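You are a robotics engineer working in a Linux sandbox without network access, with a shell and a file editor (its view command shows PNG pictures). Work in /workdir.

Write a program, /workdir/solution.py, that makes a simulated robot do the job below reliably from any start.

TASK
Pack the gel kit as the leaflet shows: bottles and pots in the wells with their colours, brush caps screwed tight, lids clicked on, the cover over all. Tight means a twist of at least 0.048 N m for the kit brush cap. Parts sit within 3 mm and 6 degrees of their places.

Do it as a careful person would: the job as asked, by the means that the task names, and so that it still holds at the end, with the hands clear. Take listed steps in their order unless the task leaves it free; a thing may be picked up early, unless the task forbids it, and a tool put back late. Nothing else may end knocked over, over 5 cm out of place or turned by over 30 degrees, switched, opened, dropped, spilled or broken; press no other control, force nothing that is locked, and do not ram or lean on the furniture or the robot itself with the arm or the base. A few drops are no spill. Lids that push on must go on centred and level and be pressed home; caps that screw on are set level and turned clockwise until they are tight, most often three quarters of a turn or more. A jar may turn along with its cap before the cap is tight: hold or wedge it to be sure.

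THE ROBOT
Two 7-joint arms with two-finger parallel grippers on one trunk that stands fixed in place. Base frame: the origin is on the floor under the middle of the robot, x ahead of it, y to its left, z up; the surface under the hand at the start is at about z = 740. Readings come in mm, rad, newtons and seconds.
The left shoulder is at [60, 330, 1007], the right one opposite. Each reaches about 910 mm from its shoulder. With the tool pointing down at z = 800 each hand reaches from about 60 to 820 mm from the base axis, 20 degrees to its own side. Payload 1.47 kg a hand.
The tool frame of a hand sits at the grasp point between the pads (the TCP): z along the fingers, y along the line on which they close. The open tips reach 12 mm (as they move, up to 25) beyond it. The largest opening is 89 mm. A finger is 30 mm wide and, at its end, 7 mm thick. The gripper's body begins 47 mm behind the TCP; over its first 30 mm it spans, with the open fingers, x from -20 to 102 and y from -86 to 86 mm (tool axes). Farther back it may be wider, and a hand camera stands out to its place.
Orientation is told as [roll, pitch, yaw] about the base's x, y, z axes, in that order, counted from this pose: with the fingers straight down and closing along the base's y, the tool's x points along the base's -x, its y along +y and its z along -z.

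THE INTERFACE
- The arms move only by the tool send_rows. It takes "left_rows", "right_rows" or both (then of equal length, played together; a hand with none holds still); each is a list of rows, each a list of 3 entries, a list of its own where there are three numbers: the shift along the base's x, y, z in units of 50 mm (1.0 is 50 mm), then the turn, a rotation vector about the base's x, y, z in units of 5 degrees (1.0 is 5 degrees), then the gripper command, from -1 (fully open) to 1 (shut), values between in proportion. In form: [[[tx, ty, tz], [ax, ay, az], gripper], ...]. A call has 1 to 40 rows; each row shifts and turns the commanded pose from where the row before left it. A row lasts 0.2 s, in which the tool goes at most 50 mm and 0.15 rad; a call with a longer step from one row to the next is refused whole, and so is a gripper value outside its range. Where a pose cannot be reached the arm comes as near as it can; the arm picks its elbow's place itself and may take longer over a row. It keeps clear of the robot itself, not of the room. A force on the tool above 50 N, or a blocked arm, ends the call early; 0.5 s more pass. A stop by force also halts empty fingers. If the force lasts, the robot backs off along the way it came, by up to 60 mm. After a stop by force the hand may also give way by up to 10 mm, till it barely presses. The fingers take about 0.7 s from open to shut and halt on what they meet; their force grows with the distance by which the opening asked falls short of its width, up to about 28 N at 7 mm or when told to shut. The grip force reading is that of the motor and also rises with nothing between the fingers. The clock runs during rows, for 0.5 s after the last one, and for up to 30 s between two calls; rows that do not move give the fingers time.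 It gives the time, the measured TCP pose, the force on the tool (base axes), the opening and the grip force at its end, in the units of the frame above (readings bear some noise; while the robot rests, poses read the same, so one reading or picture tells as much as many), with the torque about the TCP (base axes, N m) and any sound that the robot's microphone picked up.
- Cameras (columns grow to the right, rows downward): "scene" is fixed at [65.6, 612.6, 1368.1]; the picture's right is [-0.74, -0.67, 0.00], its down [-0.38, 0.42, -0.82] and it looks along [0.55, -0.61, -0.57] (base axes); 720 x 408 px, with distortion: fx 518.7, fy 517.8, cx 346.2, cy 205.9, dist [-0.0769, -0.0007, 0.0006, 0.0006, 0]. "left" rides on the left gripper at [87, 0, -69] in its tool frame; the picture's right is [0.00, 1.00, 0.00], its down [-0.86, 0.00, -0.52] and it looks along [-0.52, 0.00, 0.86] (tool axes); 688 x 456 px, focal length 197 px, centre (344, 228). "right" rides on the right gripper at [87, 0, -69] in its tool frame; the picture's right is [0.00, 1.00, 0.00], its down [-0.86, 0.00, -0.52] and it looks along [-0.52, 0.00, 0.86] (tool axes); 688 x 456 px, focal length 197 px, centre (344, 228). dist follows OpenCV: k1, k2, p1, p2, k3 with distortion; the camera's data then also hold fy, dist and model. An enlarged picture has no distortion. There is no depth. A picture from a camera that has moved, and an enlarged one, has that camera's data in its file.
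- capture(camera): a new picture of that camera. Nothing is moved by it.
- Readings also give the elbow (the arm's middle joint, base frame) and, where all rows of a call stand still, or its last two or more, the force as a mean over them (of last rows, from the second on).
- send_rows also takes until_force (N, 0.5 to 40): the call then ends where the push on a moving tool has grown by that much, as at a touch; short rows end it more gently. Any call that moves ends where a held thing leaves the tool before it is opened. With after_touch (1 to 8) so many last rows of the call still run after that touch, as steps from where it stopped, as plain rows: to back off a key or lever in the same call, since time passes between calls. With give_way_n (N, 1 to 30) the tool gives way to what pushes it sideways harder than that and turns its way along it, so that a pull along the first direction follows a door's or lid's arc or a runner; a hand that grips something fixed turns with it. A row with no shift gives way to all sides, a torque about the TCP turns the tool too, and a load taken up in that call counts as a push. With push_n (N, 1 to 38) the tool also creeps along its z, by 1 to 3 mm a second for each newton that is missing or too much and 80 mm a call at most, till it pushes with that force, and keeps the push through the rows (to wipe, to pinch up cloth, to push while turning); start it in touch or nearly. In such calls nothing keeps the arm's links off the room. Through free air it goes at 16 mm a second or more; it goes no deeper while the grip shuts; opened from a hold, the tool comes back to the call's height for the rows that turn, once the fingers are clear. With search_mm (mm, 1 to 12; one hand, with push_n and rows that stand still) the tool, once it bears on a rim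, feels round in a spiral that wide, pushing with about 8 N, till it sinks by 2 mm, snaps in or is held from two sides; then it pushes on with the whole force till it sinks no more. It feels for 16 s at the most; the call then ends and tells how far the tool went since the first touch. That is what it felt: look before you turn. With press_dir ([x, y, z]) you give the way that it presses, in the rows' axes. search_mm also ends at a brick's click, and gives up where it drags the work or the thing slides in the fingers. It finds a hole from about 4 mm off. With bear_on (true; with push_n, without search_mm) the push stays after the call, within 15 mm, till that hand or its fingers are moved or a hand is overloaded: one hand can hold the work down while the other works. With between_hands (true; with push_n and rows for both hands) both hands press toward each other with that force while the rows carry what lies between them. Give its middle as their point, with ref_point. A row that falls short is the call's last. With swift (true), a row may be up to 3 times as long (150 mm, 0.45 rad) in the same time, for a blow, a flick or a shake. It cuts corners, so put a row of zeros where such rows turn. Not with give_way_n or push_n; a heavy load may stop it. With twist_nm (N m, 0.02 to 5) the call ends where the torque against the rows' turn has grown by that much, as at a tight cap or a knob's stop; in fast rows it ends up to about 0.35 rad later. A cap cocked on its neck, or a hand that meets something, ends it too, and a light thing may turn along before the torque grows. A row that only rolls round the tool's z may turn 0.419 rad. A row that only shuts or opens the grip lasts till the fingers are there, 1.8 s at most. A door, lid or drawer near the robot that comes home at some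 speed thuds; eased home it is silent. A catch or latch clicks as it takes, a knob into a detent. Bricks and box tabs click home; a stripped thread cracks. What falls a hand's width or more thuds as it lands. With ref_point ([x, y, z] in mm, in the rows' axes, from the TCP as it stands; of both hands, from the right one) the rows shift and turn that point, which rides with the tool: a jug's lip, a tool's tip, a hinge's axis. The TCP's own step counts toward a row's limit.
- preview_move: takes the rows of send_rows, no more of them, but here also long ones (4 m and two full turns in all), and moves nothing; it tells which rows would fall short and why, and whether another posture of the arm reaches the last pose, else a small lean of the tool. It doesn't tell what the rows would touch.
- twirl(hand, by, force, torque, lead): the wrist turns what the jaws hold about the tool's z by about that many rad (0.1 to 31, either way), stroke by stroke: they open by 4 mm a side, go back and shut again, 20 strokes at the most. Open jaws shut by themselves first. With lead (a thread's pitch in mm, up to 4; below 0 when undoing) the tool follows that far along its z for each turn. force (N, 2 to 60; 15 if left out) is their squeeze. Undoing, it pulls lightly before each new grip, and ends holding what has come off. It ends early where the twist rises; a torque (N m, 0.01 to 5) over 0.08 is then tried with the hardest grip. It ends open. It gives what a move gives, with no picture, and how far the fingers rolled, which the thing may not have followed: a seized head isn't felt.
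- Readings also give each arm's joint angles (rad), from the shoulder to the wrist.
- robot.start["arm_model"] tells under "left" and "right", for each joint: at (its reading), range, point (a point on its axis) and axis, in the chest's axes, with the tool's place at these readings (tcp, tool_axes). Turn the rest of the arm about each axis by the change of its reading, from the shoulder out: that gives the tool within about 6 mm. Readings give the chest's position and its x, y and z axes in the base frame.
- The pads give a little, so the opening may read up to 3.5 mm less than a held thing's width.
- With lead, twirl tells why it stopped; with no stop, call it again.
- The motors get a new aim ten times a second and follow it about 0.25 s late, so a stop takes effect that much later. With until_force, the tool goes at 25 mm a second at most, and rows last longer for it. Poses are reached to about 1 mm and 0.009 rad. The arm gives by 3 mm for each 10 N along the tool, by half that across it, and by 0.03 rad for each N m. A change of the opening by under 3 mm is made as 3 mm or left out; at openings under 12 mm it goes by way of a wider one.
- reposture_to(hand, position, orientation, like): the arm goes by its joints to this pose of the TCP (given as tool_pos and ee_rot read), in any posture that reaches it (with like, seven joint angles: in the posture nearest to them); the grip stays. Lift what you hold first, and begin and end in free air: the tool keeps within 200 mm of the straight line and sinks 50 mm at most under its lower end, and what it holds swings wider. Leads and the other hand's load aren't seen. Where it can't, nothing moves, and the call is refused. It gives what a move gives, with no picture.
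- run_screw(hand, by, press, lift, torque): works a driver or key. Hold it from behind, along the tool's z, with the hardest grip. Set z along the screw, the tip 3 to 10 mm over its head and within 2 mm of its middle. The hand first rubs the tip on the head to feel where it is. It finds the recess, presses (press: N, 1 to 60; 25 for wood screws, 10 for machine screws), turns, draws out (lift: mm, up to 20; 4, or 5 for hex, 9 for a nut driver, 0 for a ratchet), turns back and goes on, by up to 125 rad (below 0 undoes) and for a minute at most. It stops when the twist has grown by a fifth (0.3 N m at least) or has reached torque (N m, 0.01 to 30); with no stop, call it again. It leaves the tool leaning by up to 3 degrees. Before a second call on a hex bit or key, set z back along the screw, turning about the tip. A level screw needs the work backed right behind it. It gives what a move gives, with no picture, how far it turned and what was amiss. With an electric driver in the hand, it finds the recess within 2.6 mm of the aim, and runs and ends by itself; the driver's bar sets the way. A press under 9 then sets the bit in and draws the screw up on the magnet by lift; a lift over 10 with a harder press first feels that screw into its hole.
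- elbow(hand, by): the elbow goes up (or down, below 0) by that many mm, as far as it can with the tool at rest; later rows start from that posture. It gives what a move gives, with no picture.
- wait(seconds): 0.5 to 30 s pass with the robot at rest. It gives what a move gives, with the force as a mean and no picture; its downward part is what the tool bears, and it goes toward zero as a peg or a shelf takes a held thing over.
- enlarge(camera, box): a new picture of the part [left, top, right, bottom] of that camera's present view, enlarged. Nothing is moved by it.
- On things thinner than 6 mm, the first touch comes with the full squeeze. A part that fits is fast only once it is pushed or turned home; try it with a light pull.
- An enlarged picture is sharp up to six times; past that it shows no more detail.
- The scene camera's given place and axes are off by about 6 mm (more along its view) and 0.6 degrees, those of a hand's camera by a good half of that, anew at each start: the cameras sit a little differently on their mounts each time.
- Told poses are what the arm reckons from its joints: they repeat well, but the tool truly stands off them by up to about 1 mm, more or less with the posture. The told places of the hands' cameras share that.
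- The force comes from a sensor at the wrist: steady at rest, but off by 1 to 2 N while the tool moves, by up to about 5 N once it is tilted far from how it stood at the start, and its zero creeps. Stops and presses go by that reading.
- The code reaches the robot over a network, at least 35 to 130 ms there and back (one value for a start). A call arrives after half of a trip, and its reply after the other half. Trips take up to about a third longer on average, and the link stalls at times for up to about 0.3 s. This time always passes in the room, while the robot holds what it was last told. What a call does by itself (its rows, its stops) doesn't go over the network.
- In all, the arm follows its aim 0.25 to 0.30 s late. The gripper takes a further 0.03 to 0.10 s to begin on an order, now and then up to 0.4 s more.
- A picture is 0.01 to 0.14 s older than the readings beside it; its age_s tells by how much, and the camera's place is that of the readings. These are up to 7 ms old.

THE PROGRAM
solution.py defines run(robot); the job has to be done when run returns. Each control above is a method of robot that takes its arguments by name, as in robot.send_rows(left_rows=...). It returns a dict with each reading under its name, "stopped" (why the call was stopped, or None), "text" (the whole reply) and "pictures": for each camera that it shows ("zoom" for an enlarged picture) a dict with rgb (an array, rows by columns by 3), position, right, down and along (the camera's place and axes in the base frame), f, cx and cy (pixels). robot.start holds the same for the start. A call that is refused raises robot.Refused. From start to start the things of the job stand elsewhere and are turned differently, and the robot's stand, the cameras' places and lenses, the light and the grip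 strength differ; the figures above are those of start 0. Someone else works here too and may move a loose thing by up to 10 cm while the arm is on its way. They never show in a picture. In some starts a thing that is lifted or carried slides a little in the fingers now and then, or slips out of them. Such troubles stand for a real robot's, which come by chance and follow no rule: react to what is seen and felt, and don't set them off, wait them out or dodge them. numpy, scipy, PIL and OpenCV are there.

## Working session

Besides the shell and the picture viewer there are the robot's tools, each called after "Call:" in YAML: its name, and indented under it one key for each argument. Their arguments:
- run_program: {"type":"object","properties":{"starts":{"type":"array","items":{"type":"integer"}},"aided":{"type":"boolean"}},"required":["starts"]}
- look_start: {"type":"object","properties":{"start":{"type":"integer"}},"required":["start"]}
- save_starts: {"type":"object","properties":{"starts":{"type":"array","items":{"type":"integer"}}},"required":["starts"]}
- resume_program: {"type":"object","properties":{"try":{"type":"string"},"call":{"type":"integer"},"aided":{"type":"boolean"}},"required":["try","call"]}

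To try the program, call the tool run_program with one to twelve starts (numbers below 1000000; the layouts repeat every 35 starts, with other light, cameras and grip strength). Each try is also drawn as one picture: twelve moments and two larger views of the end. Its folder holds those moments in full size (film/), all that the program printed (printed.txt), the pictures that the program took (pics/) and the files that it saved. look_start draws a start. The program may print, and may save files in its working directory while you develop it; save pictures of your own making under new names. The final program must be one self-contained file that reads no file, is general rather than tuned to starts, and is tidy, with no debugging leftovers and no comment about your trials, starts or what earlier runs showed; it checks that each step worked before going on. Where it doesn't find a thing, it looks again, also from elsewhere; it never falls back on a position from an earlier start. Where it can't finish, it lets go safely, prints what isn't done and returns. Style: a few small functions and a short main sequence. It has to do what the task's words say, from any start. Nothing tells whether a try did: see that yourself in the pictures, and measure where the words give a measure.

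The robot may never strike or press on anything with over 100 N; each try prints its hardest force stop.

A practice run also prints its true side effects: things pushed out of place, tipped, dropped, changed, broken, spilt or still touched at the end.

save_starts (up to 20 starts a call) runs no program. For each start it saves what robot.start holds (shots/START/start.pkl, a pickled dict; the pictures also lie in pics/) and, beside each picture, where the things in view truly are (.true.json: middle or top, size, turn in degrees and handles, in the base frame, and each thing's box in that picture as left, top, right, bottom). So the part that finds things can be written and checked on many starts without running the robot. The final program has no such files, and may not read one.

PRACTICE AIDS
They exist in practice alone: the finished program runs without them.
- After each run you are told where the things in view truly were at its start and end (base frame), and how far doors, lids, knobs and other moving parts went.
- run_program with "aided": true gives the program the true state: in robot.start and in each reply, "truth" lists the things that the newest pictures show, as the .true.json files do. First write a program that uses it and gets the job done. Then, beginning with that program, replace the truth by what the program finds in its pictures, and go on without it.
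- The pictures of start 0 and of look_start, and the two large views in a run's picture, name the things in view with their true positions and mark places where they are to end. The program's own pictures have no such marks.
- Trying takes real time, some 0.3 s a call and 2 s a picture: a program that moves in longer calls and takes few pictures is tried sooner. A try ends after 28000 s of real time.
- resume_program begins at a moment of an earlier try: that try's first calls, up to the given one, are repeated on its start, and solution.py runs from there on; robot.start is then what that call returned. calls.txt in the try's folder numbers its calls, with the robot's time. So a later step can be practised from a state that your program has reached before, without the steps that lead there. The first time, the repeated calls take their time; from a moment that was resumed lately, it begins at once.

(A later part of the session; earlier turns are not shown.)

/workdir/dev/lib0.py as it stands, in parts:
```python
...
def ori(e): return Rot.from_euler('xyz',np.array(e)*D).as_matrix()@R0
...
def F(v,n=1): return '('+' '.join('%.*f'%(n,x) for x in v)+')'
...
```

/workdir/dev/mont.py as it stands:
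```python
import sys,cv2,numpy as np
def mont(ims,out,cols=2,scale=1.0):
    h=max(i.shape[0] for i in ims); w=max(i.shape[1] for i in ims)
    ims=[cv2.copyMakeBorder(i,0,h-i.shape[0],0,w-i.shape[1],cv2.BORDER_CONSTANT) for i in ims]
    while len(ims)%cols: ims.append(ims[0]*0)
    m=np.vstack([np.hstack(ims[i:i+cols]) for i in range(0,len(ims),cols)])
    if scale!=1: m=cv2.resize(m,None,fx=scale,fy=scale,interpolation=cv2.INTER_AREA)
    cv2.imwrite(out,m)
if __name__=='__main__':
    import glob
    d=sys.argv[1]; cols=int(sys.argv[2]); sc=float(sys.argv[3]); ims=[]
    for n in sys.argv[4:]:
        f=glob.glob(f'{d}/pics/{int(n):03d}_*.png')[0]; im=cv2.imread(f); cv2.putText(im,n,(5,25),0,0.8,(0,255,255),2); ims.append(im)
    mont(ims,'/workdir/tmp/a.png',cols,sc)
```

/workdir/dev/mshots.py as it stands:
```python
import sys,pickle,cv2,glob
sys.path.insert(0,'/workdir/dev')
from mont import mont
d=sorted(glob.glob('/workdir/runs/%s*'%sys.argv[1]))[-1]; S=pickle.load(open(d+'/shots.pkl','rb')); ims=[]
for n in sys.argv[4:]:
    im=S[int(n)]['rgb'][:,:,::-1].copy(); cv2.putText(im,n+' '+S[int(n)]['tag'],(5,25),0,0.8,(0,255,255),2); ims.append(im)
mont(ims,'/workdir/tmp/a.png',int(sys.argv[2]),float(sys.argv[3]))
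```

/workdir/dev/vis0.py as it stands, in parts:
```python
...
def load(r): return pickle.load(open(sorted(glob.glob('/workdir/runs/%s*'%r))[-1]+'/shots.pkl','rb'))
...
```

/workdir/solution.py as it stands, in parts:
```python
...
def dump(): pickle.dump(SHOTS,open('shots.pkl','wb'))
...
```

```bash
cd /workdir; cat > tmp/s2.py <<'E'
import pickle,numpy as np,json,glob,sys
sys.path.insert(0,'dev')
from lib0 import ori
np.set_printoptions(linewidth=200,suppress=True,precision=1)
def slack(p,R,side):
    S=np.array([60,330*side,1007.]); z=R[:,2]; F=p-247*z-S; a=F@z; b=np.linalg.norm(F-a*z); return 648.8-np.hypot(a,b-76)
for i in range(35):
    T=json.load(open(f'shots/{i}/pics/000_scene.true.json'))['things']
    for t in T:
        c=np.array(t['centre']); side=1 if c[1]>0 else -1; d=np.hypot(c[0]-60,c[1]-330*side); az=np.degrees(np.arctan2(c[1]-330*side,c[0]-60))
        if d<705: continue
        if 'cap' in t['name']:
            b=t['yaw']+90; c=c-10*np.array([np.cos(np.radians(b)),np.sin(np.radians(b)),0]); c[2]=744
            out=[]
            for mis in (0,15,30):
                out.append(max((round(slack(c-23*ori([0,p,b+m])[:,2],ori([0,p,b+m]),s)),p) for p in range(-60,61,15) for m in(-mis,mis) for s in(1,-1)))
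            print(i,'cap',c[:2],round(d),'rel',round((b-az+180)%360-180),out)
        elif d>770 or 'cover' in t['name'] or 'board' in t['name']:
            print(i,t['name'],c[:2],round(d),'rel',round((t['yaw']-az+180)%360-180))
E
python tmp/s2.py
```

```text
1 cap [774.1  -3.8] 794 rel -31 [(97, -60), (101, -60), (100, -60)]
1 cap [756.5 -53.3] 759 rel -3 [(133, -60), (135, -60), (127, -60)]
3 purple kit bottle [845. 232.] 791 rel -168
3 teal kit bottle [781.  52.] 773 rel -175
3 cap [816.9 -38.9] 821 rel 15 [(76, -60), (76, -60), (76, -60)]
3 cap [ 828.  -150.1] 798 rel -18 [(97, -60), (97, -60), (98, -60)]
3 pot lid [ 830. -245.] 775 rel -76
4 cap [801.3 -10.4] 797 rel -169 [(80, 60), (80, 60), (78, 60)]
4 cap [ 817.2 -250.6] 757 rel 114 [(17, 45), (67, 60), (104, 60)]
5 cap [769.9 -63.8] 760 rel 80 [(19, 60), (55, 60), (74, 60)]
6 cap [ 910.8 -232.3] 851 rel 126 [(-35, 60), (5, 60), (28, 60)]
6 cap [ 783.6 -167.7] 736 rel -123 [(65, 60), (109, 60), (135, 60)]
7 pot lid [ 895. -305.] 835 rel -103
8 blue glitter pot [858. -18.] 857 rel -75
8 cap [ 872.8 -133.3] 826 rel 176 [(52, 60), (53, 60), (45, 60)]
8 cap [ 907.7 -368.8] 855 rel 53 [(-28, -60), (13, -60), (35, -60)]
9 cap [827.1 -60.2] 820 rel 47 [(24, -60), (58, -60), (73, -60)]
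9 cap [742.2 -90.9] 731 rel -31 [(147, -60), (160, -60), (158, -60)]
12 gold glitter pot [ 831. -375.] 772 rel -11
12 cap [ 764.7 -266. ] 708 rel 88 [(17, 0), (41, -30), (89, -60)]
12 cap [ 758.9 -454.5] 711 rel 81 [(21, -15), (60, -45), (109, -60)]
13 blue glitter pot [790.  54.] 780 rel -127
13 cap [ 832.6 -325.7] 779 rel 49 [(57, -60), (93, -60), (111, -60)]
13 cap [764.  -55.5] 746 rel 155 [(124, 60), (129, 60), (128, 60)]
15 cap [ 864.2 -371.7] 797 rel 148 [(67, 60), (81, 60), (81, 60)]
16 silver glitter pot [ 846. -278.] 788 rel 155
16 cap [763.5 -12. ] 776 rel 68 [(10, 60), (58, 60), (90, 60)]
16 cap [705.1  13.1] 719 rel -87 [(127, 60), (149, 60), (152, 60)]
20 silver glitter pot [788. -55.] 778 rel 84
21 cap [750.7 -68. ] 742 rel 72 [(14, 60), (61, -60), (107, -60)]
22 cap [ 743.1 -134.8] 720 rel -23 [(168, -60), (171, -60), (171, -60)]
23 purple kit bottle [803.  83.] 783 rel 84
23 cap [823.2  13.7] 834 rel -38 [(34, -60), (57, -60), (62, -60)]
23 cap [ 843.1 -224.1] 787 rel 106 [(-38, 45), (11, 60), (57, 60)]
24 cap [714.4 -76.1] 710 rel -38 [(154, -60), (176, -60), (179, -60)]
25 blue glitter pot [ 834. -266.] 777 rel -163
25 cap [766.4 -93. ] 744 rel 97 [(48, 60), (63, 60), (74, 60)]
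26 cap [ 766.3 -251.6] 720 rel -20 [(170, -60), (170, -60), (171, -60)]
26 cap [796.  -25.4] 790 rel 131 [(70, 60), (73, 60), (89, 60)]
27 cap [734.9 -38. ] 739 rel 71 [(39, 60), (83, 60), (114, -60)]
28 blue glitter pot [ 856. -192.] 808 rel -131
28 cap [805.9  17.2] 803 rel 123 [(2, 60), (45, 60), (71, 60)]
29 gold glitter pot [782.  28.] 783 rel -22
29 cap [ 766.4 -126.7] 730 rel 121 [(65, 60), (111, 60), (140, 60)]
31 clear kit cover [793. 370.] 734 rel 165
31 cap [ 873.8 -356. ] 814 rel 90 [(-89, 0), (-63, 45), (-13, 60)]
33 cap [768.1 158.2] 721 rel -141 [(127, 60), (150, 60), (154, 60)]
33 cap [749.9  67.9] 745 rel 44 [(104, -60), (135, -60), (146, -60)]
34 cap [757.1 -67.8] 750 rel 58 [(55, -60), (101, -60), (130, -60)]
```

```bash
cd /workdir; cat > tmp/s3.py <<'E'
import pickle,numpy as np,json,glob,sys
sys.path.insert(0,'dev')
from lib0 import ori
np.set_printoptions(linewidth=200,suppress=True,precision=3)
A=[]
for i in range(35):
    d=pickle.load(open(f'shots/{i}/start.pkl','rb'))
    for s in ('left','right'):
        R=ori(np.degrees(d[s+'_ee_rot'])); c=d['pictures'][s]
        A.append(np.r_[R.T@(c['position']-d[s+'_tool_pos']),R.T@c['along'],R.T@c['right'],c['f'],c['cx'],c['cy']])
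A=np.array(A); print(A[:12]); print(A.mean(0)); print(A.std(0)); print(c.keys())
print(d['text'])
E
python tmp/s3.py; ls runs/008_start0 runs/008_start0/pics | head -40; cat runs/008_start0/pics/*.json | head -c 1500
```

```text
[[ 86.4    -0.6   -70.     -0.516  -0.      0.856  -0.001   1.     -0.    197.4   344.    228.   ]
 [ 86.4     1.    -70.1    -0.517  -0.001   0.856  -0.001   1.      0.    197.4   344.    228.   ]
 [ 86.399   0.632 -70.401  -0.517   0.001   0.856  -0.001   1.     -0.001 197.4   344.    228.   ]
 [ 87.4    -0.341 -70.299  -0.516   0.002   0.856   0.001   1.     -0.002 197.4   344.    228.   ]
 [ 87.4     0.1   -70.2    -0.517  -0.001   0.856   0.001   1.      0.002 197.4   344.    228.   ]
 [ 86.06   -0.895 -70.269  -0.517   0.001   0.856   0.      1.     -0.001 197.4   344.    228.   ]
 [ 86.599  -0.573 -70.     -0.516   0.001   0.856   0.002   1.     -0.001 197.4   344.    228.   ]
 [ 85.999   0.772 -70.2    -0.517   0.      0.856  -0.      1.     -0.001 197.4   344.    228.   ]
 [ 86.202  -0.867 -69.698  -0.517  -0.      0.856  -0.001   1.     -0.    197.4   344.    228.   ]
 [ 86.59    0.8   -70.16   -0.516  -0.002   0.856  -0.001   1.      0.002 197.4   344.    228.   ]
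 [ 87.4     0.265 -70.1    -0.517  -0.      0.856  -0.001   1.      0.    197.4   344.    228.   ]
 [ 86.459  -0.673 -69.973  -0.517  -0.001   0.856  -0.002   1.     -0.    197.4   344.    228.   ]]
[ 86.62   -0.001 -69.965  -0.517  -0.      0.856  -0.      1.      0.    197.4   344.    228.   ]
[0.591 0.549 0.382 0.001 0.001 0.001 0.001 0.    0.001 0.    0.    0.   ]
dict_keys(['position', 'right', 'down', 'along', 'f', 'cx', 'cy', 'age_s', 'rgb'])
clock: 0.0
left_tool_pos: [421.3, 191.5, 1049.1]
left_ee_rot: [0.0, -0.002, -0.004]
left_force: [0.0, 0.0, 0.0]
left_torque: [0.0, 0.0, 0.0]
left_finger_gap: 88.8
left_grip_force: 0.0
left_joint angles: [0.677, -0.326, -0.264, 2.124, -0.087, 1.333, -2.698]
left_elbow: [33.0, 370.1, 1301.1]
right_tool_pos: [436.6, -154.4, 988.9]
right_ee_rot: [0.0, 0.0, -0.002]
right_force: [0.0, 0.0, 0.0]
right_torque: [0.0, 0.0, 0.0]
right_finger_gap: 88.8
right_grip_force: 0.2
right_joint angles: [1.456, -0.335, -0.918, 2.176, -0.286, 1.189, -2.464]
right_elbow: [94.0, -401.1, 1293.9]
chest position: [-0.2, -0.0, 1007.0]
chest axes: [[1.0, -0.0002, 0.0], [0.0002, 1.0, 0.0], [0.0, 0.0, 1.0]]
runs/008_start0:
calls.txt
film
film.png
pics
printed.txt
shots.pkl
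solution.py

runs/008_start0/pics:
129_zoom.json
129_zoom.png
136_zoom.json
136_zoom.png
138_zoom.json
138_zoom.png
141_zoom.json
141_zoom.png
143_zoom.json
143_zoom.png
149_zoom.json
149_zoom.png
151_zoom.json
151_zoom.png
156_zoom.json
156_zoom.png
162_zoom.json
162_zoom.png
166_zoom.json
166_zoom.png
168_zoom.json
168_zoom.png
173_zoom.json
173_zoom.png
176_zoom.json
176_zoom.png
179_zoom.json
179_zoom.png
200_zoom.json
200_zoom.png
{"position": [582.8, 26.9, 892.4], "right": [0.0319, 0.9995, -0.0008], "down": [0.8571, -0.027, 0.5144], "along": [0.5142, -0.0171, -0.8576], "f": 917.4, "cx": 362.6, "cy": -4.4, "age_s": 0.027}{"position": [454.7, -154.3, 1095.9], "right": [0.7035, -0.7107, 0.0015], "down": [-0.5544, -0.5501, -0.6246], "along": [0.4448, 0.4385, -0.7809], "f": 348.8, "cx": 532.2, "cy": 395.9, "age_s": 0.022}{"position": [454.7, -154.3, 1095.9], "right": [0.7035, -0.7107, 0.0015], "down": [-0.5544, -0.5501, -0.6246], "along": [0.4447, 0.4385, -0.7809], "f": 348.8, "cx": 532.2, "cy": 395.9, "age_s": 0.024}{"position": [454.7, -154.3, 1095.9], "right": [0.7035, -0.7106, 0.0015], "down": [-0.5544, -0.5501, -0.6246], "along": [0.4447, 0.4385, -0.7809], "f": 348.8, "cx": 533.1, "cy": 395.9, "age_s": 0.039}{"position": [454.7, -154.3, 1095.9], "right": [0.7035, -0.7106, 0.0015], "down": [-0.5544, -0.5501, -0.6246], "along": [0.4447, 0.4386, -0.7809], "f": 348.8, "cx": 533.1, "cy": 395.9, "age_s": 0.021}{"position": [518.9, -203.5, 850.6], "right": [-0.0001, -1.0, 0.0046], "down": [-0.8552, 0.0024, 0.5182], "along": [-0.5182, -0.0039, -0.8552], "f": 957.4, "cx": 351.3, "cy": 48.5, "age_s": 0.036}{"position": [519.7, -203.9, 851.1], "right": [-0.0006, -1.0, 0.004], "down": [-0.8555, 0.0026, 0.5178], "along": [-0.5178, -0.0031, -0.8555], "f": 967.7, "cx": 353.8, "cy":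 44.1, "age_s": 0.053}{"position": [709.7, 25.2, 883.9], "right": [-0.0006, -1.0, 0.0046], "down": [-0.8557, 0.0029, 0.5175], "along": [-
```

```bash
cd /workdir; python dev/mshots.py 005 3 0.72 0 2 4 6 8 10 11 12 13
```

```text
(no output)
```

View /workdir/tmp/a.png

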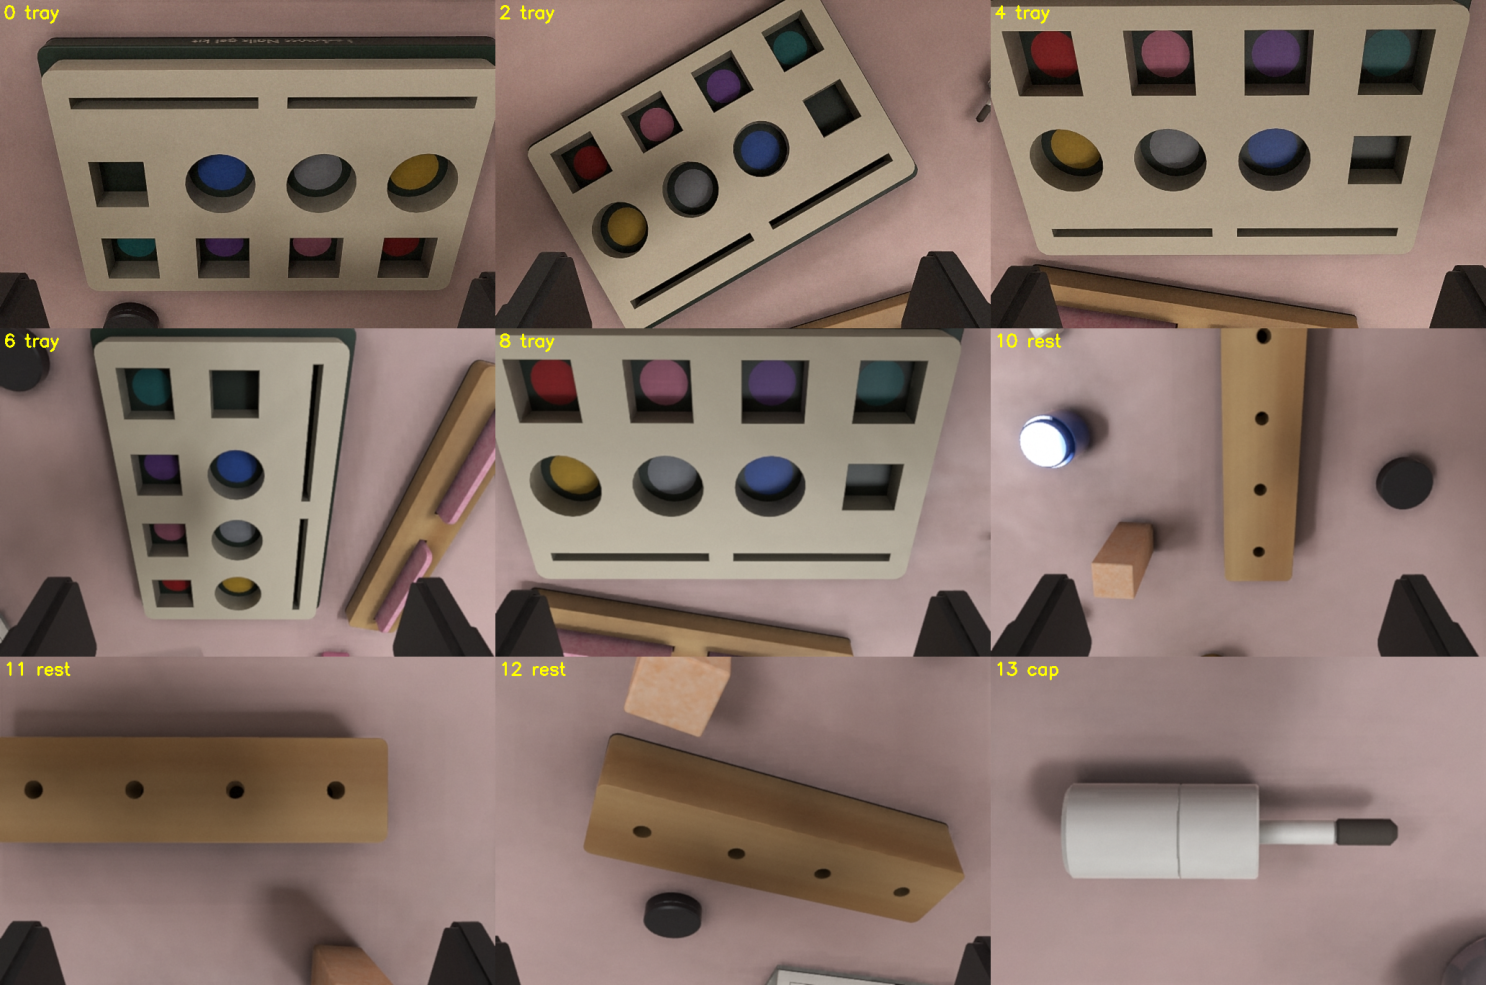

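```bash
cd /workdir; cat > dev/collect.py <<'E'
import itertools, pickle, time
import cv2
import numpy as np
from scipy.spatial.transform import Rotation
TABLE=740.
def pose(at=(0,0,0),roll=0,pitch=0,yaw=0):
    T=np.eye(4); T[:3,:3]=Rotation.from_euler('xyz',[roll,pitch,yaw],degrees=True).as_matrix(); T[:3,3]=at; return T
def apply(T,P): return np.asarray(P,float)@T[:3,:3].T+T[:3,3]
inv=np.linalg.inv
DOWN=np.diag([-1.,1,-1,1])
MOUNT=pose([86.62,0,-69.97],pitch=-31.1)@pose(yaw=90)
class Hand:
    def __init__(s,robot,side):
        s.robot,s.side=robot,side; s.sign=1 if side=='left' else -1
        s.shoulder=np.array([60,330*s.sign,1007.]); s.g=-1; s.read(robot.start)
    def read(s,r):
        s.pose=pose(r[s.side+'_tool_pos'],*np.degrees(r[s.side+'_ee_rot']))@DOWN; s.q=r[s.side+'_joint angles']; return r
    def bearing(s,p): return np.degrees(np.arctan2(p[1]-s.shoulder[1],p[0]-s.shoulder[0]))
    def angles(s,T):
        a=Rotation.from_matrix((T@DOWN)[:3,:3]).as_euler('xyz',degrees=True); b=s.bearing(T[:3,3]); a[2]=b+(a[2]-b)%360; return np.r_[T[:3,3],a]
    def slack(s,T):
        f=inv(T)[:3]@np.r_[s.shoulder,1]+[0,0,247]; return 648.8-np.hypot(f[2],np.hypot(f[0],f[1])-76)
    def path(s,stops):
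        W=[s.angles(T) for T in [s.pose]+stops]; out=[s.pose]
        for a,b in zip(W,W[1:]):
            n=int(max(np.linalg.norm((b-a)[:3])/45,np.linalg.norm((b-a)[3:])/8))+1
            out+=[pose(v[:3],*v[3:])@DOWN for v in np.linspace(a,b,n+1)[1:]]
        return out
    def play(s,P,**k):
        rows=[[((b-a)[:3,3]/50).tolist(),(Rotation.from_matrix(b[:3,:3]@a[:3,:3].T).as_rotvec(degrees=True)/5).tolist(),s.g] for a,b in zip(P,P[1:])]
        for i in range(0,len(rows),40): r=s.read(s.robot.send_rows(**{s.side+'_rows':rows[i:i+40]},**k))
        err=np.linalg.norm((s.pose-P[-1])[:3,3])
        if r['stopped'] or 'reach' in r['text'] or err>4: print(s.side,'err',err,s.angles(P[-1]).round(),s.slack(P[-1]),r['text'].split('\n')[-2:])
    def go(s,*stops): s.play(s.path(list(stops)))
    def unwind(s):
        ax=np.sign(s.robot.start['arm_model'][s.side]['axis'][6][2]); t=-np.degrees(s.q[6])*ax*.8
        s.play([s.pose@pose(yaw=-a) for a in np.linspace(0,t,20)])
    def shot(s,target=None,half=0,tag=''):
        if target is None: r=s.robot.capture(camera=s.side)
        else:
            d=apply(inv(s.pose@MOUNT),target); u=d[:2]/d[2]*197.4+[344,228]; h=half*197.4/d[2]
            r=s.robot.enlarge(camera=s.side,box=[int(v) for v in np.clip(np.r_[u-[1.5*h,h],u+[1.5*h,h]],0,[688,456]*2)])
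        c=dict(list(r['pictures'].values())[0]); c.update(cam=s.side,tag=tag,truth=r.get('truth'),tool=s.pose); SHOTS.append(c); return c
    def view(s,target,dist,pitch,yaw,half,tag):
        for p in range(pitch,70,5):
            T=pose(pitch=p,yaw=s.bearing(target)*.5+180+yaw)@DOWN
            T[:3,3]=target-apply(T@MOUNT,dist*np.array([0,-.27,.96]))
            if s.slack(T)>25: break
        s.go(T); return s.shot(target,half,tag)
SHOTS=[]
def find(c,s=3):
    X,Y=np.meshgrid(np.arange(200,950,s),np.arange(-350,350,s),indexing='ij')
    d=(np.stack([X,Y,0*X+766.6],-1)-c['position'])@np.stack([c['right'],c['down'],c['along']],1); u=(d[...,:2]/d[...,2:]*c['f']+[c['cx'],c['cy']]).astype('f4')
    im=cv2.remap(c['rgb'][:,:,1].astype('f4'),u[...,0],u[...,1],cv2.INTER_LINEAR,borderMode=cv2.BORDER_REPLICATE)
    im=np.log(im+8); im=im-cv2.GaussianBlur(im,(0,0),4)
    x,y=np.meshgrid(np.arange(-114,115,s),np.arange(-114,115,s),indexing='ij')
    t=np.where((abs(x)<63)&(abs(y)<98),1.,np.where((abs(x)<70)&(abs(y)<105),0,.6))
    for k in (-72,-24,24,72): t[(abs(x-40)<13.6)&(abs(y-k)<13.6)]=.2; t[np.hypot(x+6,y-k)<16]=.2
    t[(abs(x+48)<2.7)&(abs(abs(y)-47)<41)]=.2; t=t.astype('f4'); t=cv2.GaussianBlur(t,(0,0),.7)-cv2.GaussianBlur(t,(0,0),4)
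    m=cv2.matchTemplate(im,t,cv2.TM_CCOEFF_NORMED); i,j=np.unravel_index(m.argmax(),m.shape); h=len(t)//2
    return round(float(m.max()),2),int(X[i+h,j+h]),int(Y[i+h,j+h])
def run(robot):
  t0=time.time()
  try:
    H=[Hand(robot,'left'),Hand(robot,'right')]
    park=lambda h: pose([300,450*h.sign,1020],0,20,180)@DOWN
    for h in H: h.unwind(); h.go(park(h))
    for h in H:
        h.go(pose([400,150*h.sign,1000],0,45,180)@DOWN); c=h.shot([600,0,760],270,'wide'); f=find(c); print(f); tray=np.array([f[1],f[2],766.])
        for p,y in ((45,0),(10,-60),(10,60)): h.view(tray,240,p,y,100,'tray')
        for x,y in ((170,0),(170,370),(-130,370),(-130,0)):
            h.view(tray+[x,y*h.sign,-26],430,25 if x>0 else 12,0,200,'tile')
        h.go(park(h))
    print('clock',robot.wait(seconds=.5)['clock'],'wall',time.time()-t0,time.strftime('%X'))
  finally: pickle.dump(SHOTS,open('shots.pkl','wb'))
E
cp dev/collect.py solution.py; python -c "
exec(open('solution.py').read()); print(MOUNT.round(4))"
```

```text
[[  0.      -0.8563  -0.5165  86.62  ]
 [  1.       0.       0.       0.    ]
 [  0.      -0.5165   0.8563 -69.97  ]
 [  0.       0.       0.       1.    ]]
```

Call:
run_program:
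  starts: [8,17,31,10]
  aided: true

```text
start 8: the program ran to its end; ended at 66 s after 39 calls; force stops 0; side effects: none; picture: runs/009_start8/film.png
truly, at the start (base frame, mm): red kit bottle middle [627.0, -52.0, 760.0], turned 42.0 degrees; pink kit bottle middle [623.0, 33.0, 760.0], turned -98.0 degrees; purple kit bottle middle [544.0, 155.0, 760.0], turned -55.0 degrees; teal kit bottle middle [615.0, 166.0, 760.0], turned 82.0 degrees; gold glitter pot middle [603.0, -441.0, 755.0], turned -30.0 degrees; silver glitter pot middle [749.0, -334.0, 755.0], turned 16.0 degrees; blue glitter pot middle [858.0, -18.0, 755.0], turned -54.0 degrees; buffing block middle [613.0, -153.0, 768.0], turned 70.0 degrees; mini emery board middle [558.0, 17.0, 757.0], turned -91.0 degrees; mini emery board middle [557.0, -87.0, 757.0], turned -91.0 degrees; clear kit cover middle [743.0, 197.0, 786.0], turned -105.0 degrees; kit brush cap middle [565.0, -311.0, 749.0], turned -156.0 degrees; kit brush cap middle [731.0, -233.0, 749.0], turned -70.0 degrees; kit brush cap middle [863.0, -135.0, 749.0], turned 100.0 degrees; kit brush cap middle [914.0, -361.0, 749.0], turned -39.0 degrees; pot lid middle [598.0, -222.0, 745.0], turned -108.0 degrees
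truly, at the end (base frame, mm): red kit bottle middle [627.0, -52.0, 760.0], turned 42.0 degrees; pink kit bottle middle [623.0, 33.0, 760.0], turned -98.0 degrees; purple kit bottle middle [544.0, 155.0, 760.0], turned -55.0 degrees; teal kit bottle middle [615.0, 166.0, 760.0], turned 82.0 degrees; gold glitter pot middle [603.0, -441.0, 755.0], turned -30.0 degrees; silver glitter pot middle [749.0, -334.0, 755.0], turned 16.0 degrees; blue glitter pot middle [858.0, -18.0, 755.0], turned -54.0 degrees; buffing block middle [613.0, -153.0, 768.0], turned 70.0 degrees; mini emery board middle [558.0, 17.0, 757.0], turned -91.0 degrees; mini emery board middle [557.0, -87.0, 757.0], turned -91.0 degrees; clear kit cover middle [743.0, 197.0, 786.0], turned -105.0 degrees; kit brush cap middle [565.0, -311.0, 749.0], turned -156.0 degrees; kit brush cap middle [731.0, -233.0, 749.0], turned -70.0 degrees; kit brush cap middle [863.0, -135.0, 749.0], turned 100.0 degrees; kit brush cap middle [914.0, -361.0, 749.0], turned -39.0 degrees; pot lid middle [598.0, -222.0, 745.0], turned -108.0 degrees
(0.39, 734, -53)
left err 18.94310825707569 [ 624. -163.  813.    0.   65.  225.] -50.02116640879444 ['chest position: [-0.1, -0.1, 1007.0]', 'chest axes: [[1.0, 0.0, 0.0], [0.0, 1.0, 0.0], [0.0, 0.0, 1.0]]']
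(0.55, 725, -50)
clock 66.2 wall 48.685171604156494 06:27:06

start 17: the program ran to its end; ended at 60 s after 39 calls; force stops 0; side effects: none; picture: runs/009_start17/film.png
truly, at the start (base frame, mm): red kit bottle middle [450.0, 367.0, 760.0], turned -119.0 degrees; pink kit bottle middle [495.0, 51.0, 760.0], turned -94.0 degrees; purple kit bottle middle [314.0, -141.0, 760.0], turned -163.0 degrees; teal kit bottle middle [266.0, 196.0, 760.0], turned -70.0 degrees; gold glitter pot middle [549.0, -221.0, 755.0], turned -173.0 degrees; silver glitter pot middle [337.0, -516.0, 755.0], turned 53.0 degrees; blue glitter pot middle [585.0, -114.0, 755.0], turned 154.0 degrees; buffing block middle [211.0, -209.0, 768.0], turned 36.0 degrees; mini emery board middle [254.0, 47.0, 757.0], turned -62.0 degrees; mini emery board middle [302.0, -45.0, 757.0], turned -62.0 degrees; clear kit cover middle [482.0, 214.0, 786.0], turned -87.0 degrees; kit brush cap middle [623.0, -363.0, 749.0], turned -127.0 degrees; kit brush cap middle [718.0, -394.0, 749.0], turned -45.0 degrees; kit brush cap middle [531.0, -517.0, 749.0], turned -63.0 degrees; kit brush cap middle [281.0, -264.0, 749.0], turned 174.0 degrees; pot lid middle [376.0, -340.0, 745.0], turned 133.0 degrees
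truly, at the end (base frame, mm): red kit bottle middle [450.0, 367.0, 760.0], turned -119.0 degrees; pink kit bottle middle [495.0, 51.0, 760.0], turned -94.0 degrees; purple kit bottle middle [314.0, -141.0, 760.0], turned -163.0 degrees; teal kit bottle middle [266.0, 196.0, 760.0], turned -70.0 degrees; gold glitter pot middle [549.0, -221.0, 755.0], turned -173.0 degrees; silver glitter pot middle [337.0, -516.0, 755.0], turned 53.0 degrees; blue glitter pot middle [585.0, -114.0, 755.0], turned 154.0 degrees; buffing block middle [211.0, -209.0, 768.0], turned 36.0 degrees; mini emery board middle [254.0, 47.0, 757.0], turned -62.0 degrees; mini emery board middle [302.0, -45.0, 757.0], turned -62.0 degrees; clear kit cover middle [482.0, 214.0, 786.0], turned -87.0 degrees; kit brush cap middle [623.0, -363.0, 749.0], turned -127.0 degrees; kit brush cap middle [718.0, -394.0, 749.0], turned -45.0 degrees; kit brush cap middle [531.0, -517.0, 749.0], turned -63.0 degrees; kit brush cap middle [281.0, -264.0, 749.0], turned 174.0 degrees; pot lid middle [376.0, -340.0, 745.0], turned 133.0 degrees
(0.63, 434, -98)
(0.68, 431, -101)
clock 60.0 wall 46.687577962875366 06:27:05

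start 31: the program ran to its end; ended at 65 s after 39 calls; force stops 0; side effects: none; picture: runs/009_start31/film.png
truly, at the start (base frame, mm): red kit bottle middle [574.0, 493.0, 760.0], turned -53.0 degrees; pink kit bottle middle [509.0, 370.0, 760.0], turned -121.0 degrees; purple kit bottle middle [399.0, 45.0, 760.0], turned -121.0 degrees; teal kit bottle middle [436.0, 303.0, 760.0], turned 141.0 degrees; gold glitter pot middle [548.0, -108.0, 755.0], turned 19.0 degrees; silver glitter pot middle [606.0, -390.0, 755.0], turned -76.0 degrees; blue glitter pot middle [478.0, -379.0, 755.0], turned -50.0 degrees; buffing block middle [477.0, -84.0, 768.0], turned 79.0 degrees; mini emery board middle [480.0, 154.0, 757.0], turned -96.0 degrees; mini emery board middle [469.0, 50.0, 757.0], turned -96.0 degrees; clear kit cover middle [793.0, 370.0, 786.0], turned 168.0 degrees; kit brush cap middle [528.0, -176.0, 749.0], turned -123.0 degrees; kit brush cap middle [431.0, -163.0, 749.0], turned 159.0 degrees; kit brush cap middle [747.0, -338.0, 749.0], turned -89.0 degrees; kit brush cap middle [874.0, -346.0, 749.0], turned -1.0 degrees; pot lid middle [765.0, -81.0, 745.0], turned -16.0 degrees
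truly, at the end (base frame, mm): red kit bottle middle [574.0, 493.0, 760.0], turned -53.0 degrees; pink kit bottle middle [509.0, 370.0, 760.0], turned -121.0 degrees; purple kit bottle middle [399.0, 45.0, 760.0], turned -121.0 degrees; teal kit bottle middle [436.0, 303.0, 760.0], turned 141.0 degrees; gold glitter pot middle [548.0, -108.0, 755.0], turned 19.0 degrees; silver glitter pot middle [606.0, -390.0, 755.0], turned -76.0 degrees; blue glitter pot middle [478.0, -379.0, 755.0], turned -50.0 degrees; buffing block middle [477.0, -84.0, 768.0], turned 79.0 degrees; mini emery board middle [480.0, 154.0, 757.0], turned -96.0 degrees; mini emery board middle [469.0, 50.0, 757.0], turned -96.0 degrees; clear kit cover middle [793.0, 370.0, 786.0], turned 168.0 degrees; kit brush cap middle [528.0, -176.0, 749.0], turned -123.0 degrees; kit brush cap middle [431.0, -163.0, 749.0], turned 159.0 degrees; kit brush cap middle [747.0, -338.0, 749.0], turned -89.0 degrees; kit brush cap middle [874.0, -346.0, 749.0], turned -1.0 degrees; pot lid middle [765.0, -81.0, 745.0], turned -16.0 degrees
(0.55, 632, 46)
(0.58, 626, 49)
clock 65.0 wall 48.038278579711914 06:27:07

start 10: the program ran to its end; ended at 66 s after 39 calls; force stops 0; side effects: none; picture: runs/009_start10/film.png
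truly, at the start (base frame, mm): red kit bottle middle [302.0, 268.0, 760.0], turned -65.0 degrees; pink kit bottle middle [609.0, 545.0, 760.0], turned 37.0 degrees; purple kit bottle middle [268.0, 384.0, 760.0], turned -16.0 degrees; teal kit bottle middle [340.0, 428.0, 760.0], turned 114.0 degrees; gold glitter pot middle [277.0, -56.0, 755.0], turned 35.0 degrees; silver glitter pot middle [457.0, -95.0, 755.0], turned -125.0 degrees; blue glitter pot middle [605.0, 188.0, 755.0], turned 116.0 degrees; buffing block middle [465.0, -8.0, 768.0], turned -44.0 degrees; mini emery board middle [272.0, 141.0, 757.0], turned -87.0 degrees; mini emery board middle [278.0, 37.0, 757.0], turned -87.0 degrees; clear kit cover middle [462.0, 396.0, 786.0], turned -85.0 degrees; kit brush cap middle [576.0, -285.0, 749.0], turned 23.0 degrees; kit brush cap middle [743.0, -225.0, 749.0], turned -65.0 degrees; kit brush cap middle [400.0, -188.0, 749.0], turned 143.0 degrees; kit brush cap middle [635.0, 4.0, 749.0], turned -69.0 degrees; pot lid middle [648.0, 118.0, 745.0], turned 22.0 degrees
truly, at the end (base frame, mm): red kit bottle middle [302.0, 268.0, 760.0], turned -65.0 degrees; pink kit bottle middle [609.0, 545.0, 760.0], turned 37.0 degrees; purple kit bottle middle [268.0, 384.0, 760.0], turned -16.0 degrees; teal kit bottle middle [340.0, 428.0, 760.0], turned 114.0 degrees; gold glitter pot middle [277.0, -56.0, 755.0], turned 35.0 degrees; silver glitter pot middle [457.0, -95.0, 755.0], turned -125.0 degrees; blue glitter pot middle [605.0, 188.0, 755.0], turned 116.0 degrees; buffing block middle [465.0, -8.0, 768.0], turned -44.0 degrees; mini emery board middle [272.0, 141.0, 757.0], turned -87.0 degrees; mini emery board middle [278.0, 37.0, 757.0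], turned -87.0 degrees; clear kit cover middle [462.0, 396.0, 786.0], turned -85.0 degrees; kit brush cap middle [576.0, -285.0, 749.0], turned 23.0 degrees; kit brush cap middle [743.0, -225.0, 749.0], turned -65.0 degrees; kit brush cap middle [400.0, -188.0, 749.0], turned 143.0 degrees; kit brush cap middle [635.0, 4.0, 749.0], turned -69.0 degrees; pot lid middle [648.0, 118.0, 745.0], turned 22.0 degrees
(0.75, 476, 154)
left err 18.572546946440177 [442. 116. 920.   0.  10. 229.] 261.3909721262834 ['chest position: [0.0, -0.1, 1007.1]', 'chest axes: [[1.0, 0.0, 0.0], [0.0, 1.0, 0.0], [0.0, 0.0, 1.0]]']
(0.62, 479, 148)
clock 66.1 wall 48.763731479644775 06:27:07
```

```bash
ls /workdir/runs
```

```text
003_start0
004_start0
005_start0
006_start0
007_start0
008_start0
009_start10
009_start17
009_start31
009_start8
```

```bash
cd /workdir; python - <<'E'
s=open('dev/collect.py').read()
s=s.replace("""        for p in range(pitch,70,5):
            T=pose(pitch=p,yaw=s.bearing(target)*.5+180+yaw)@DOWN
""","""        for p,k in [(p,k) for k in(1,.6,0) for p in range(pitch,51,5)]:
            T=pose(pitch=p,yaw=s.bearing(target)+180+yaw*k)@DOWN
""")
open('dev/collect.py','w').write(s)
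E
cp dev/collect.py solution.py; python dev/mshots.py 009_start31 3 0.72 0 1 2 4 5 6 13 14 15 12 7 3
```

```text
(no output)
```

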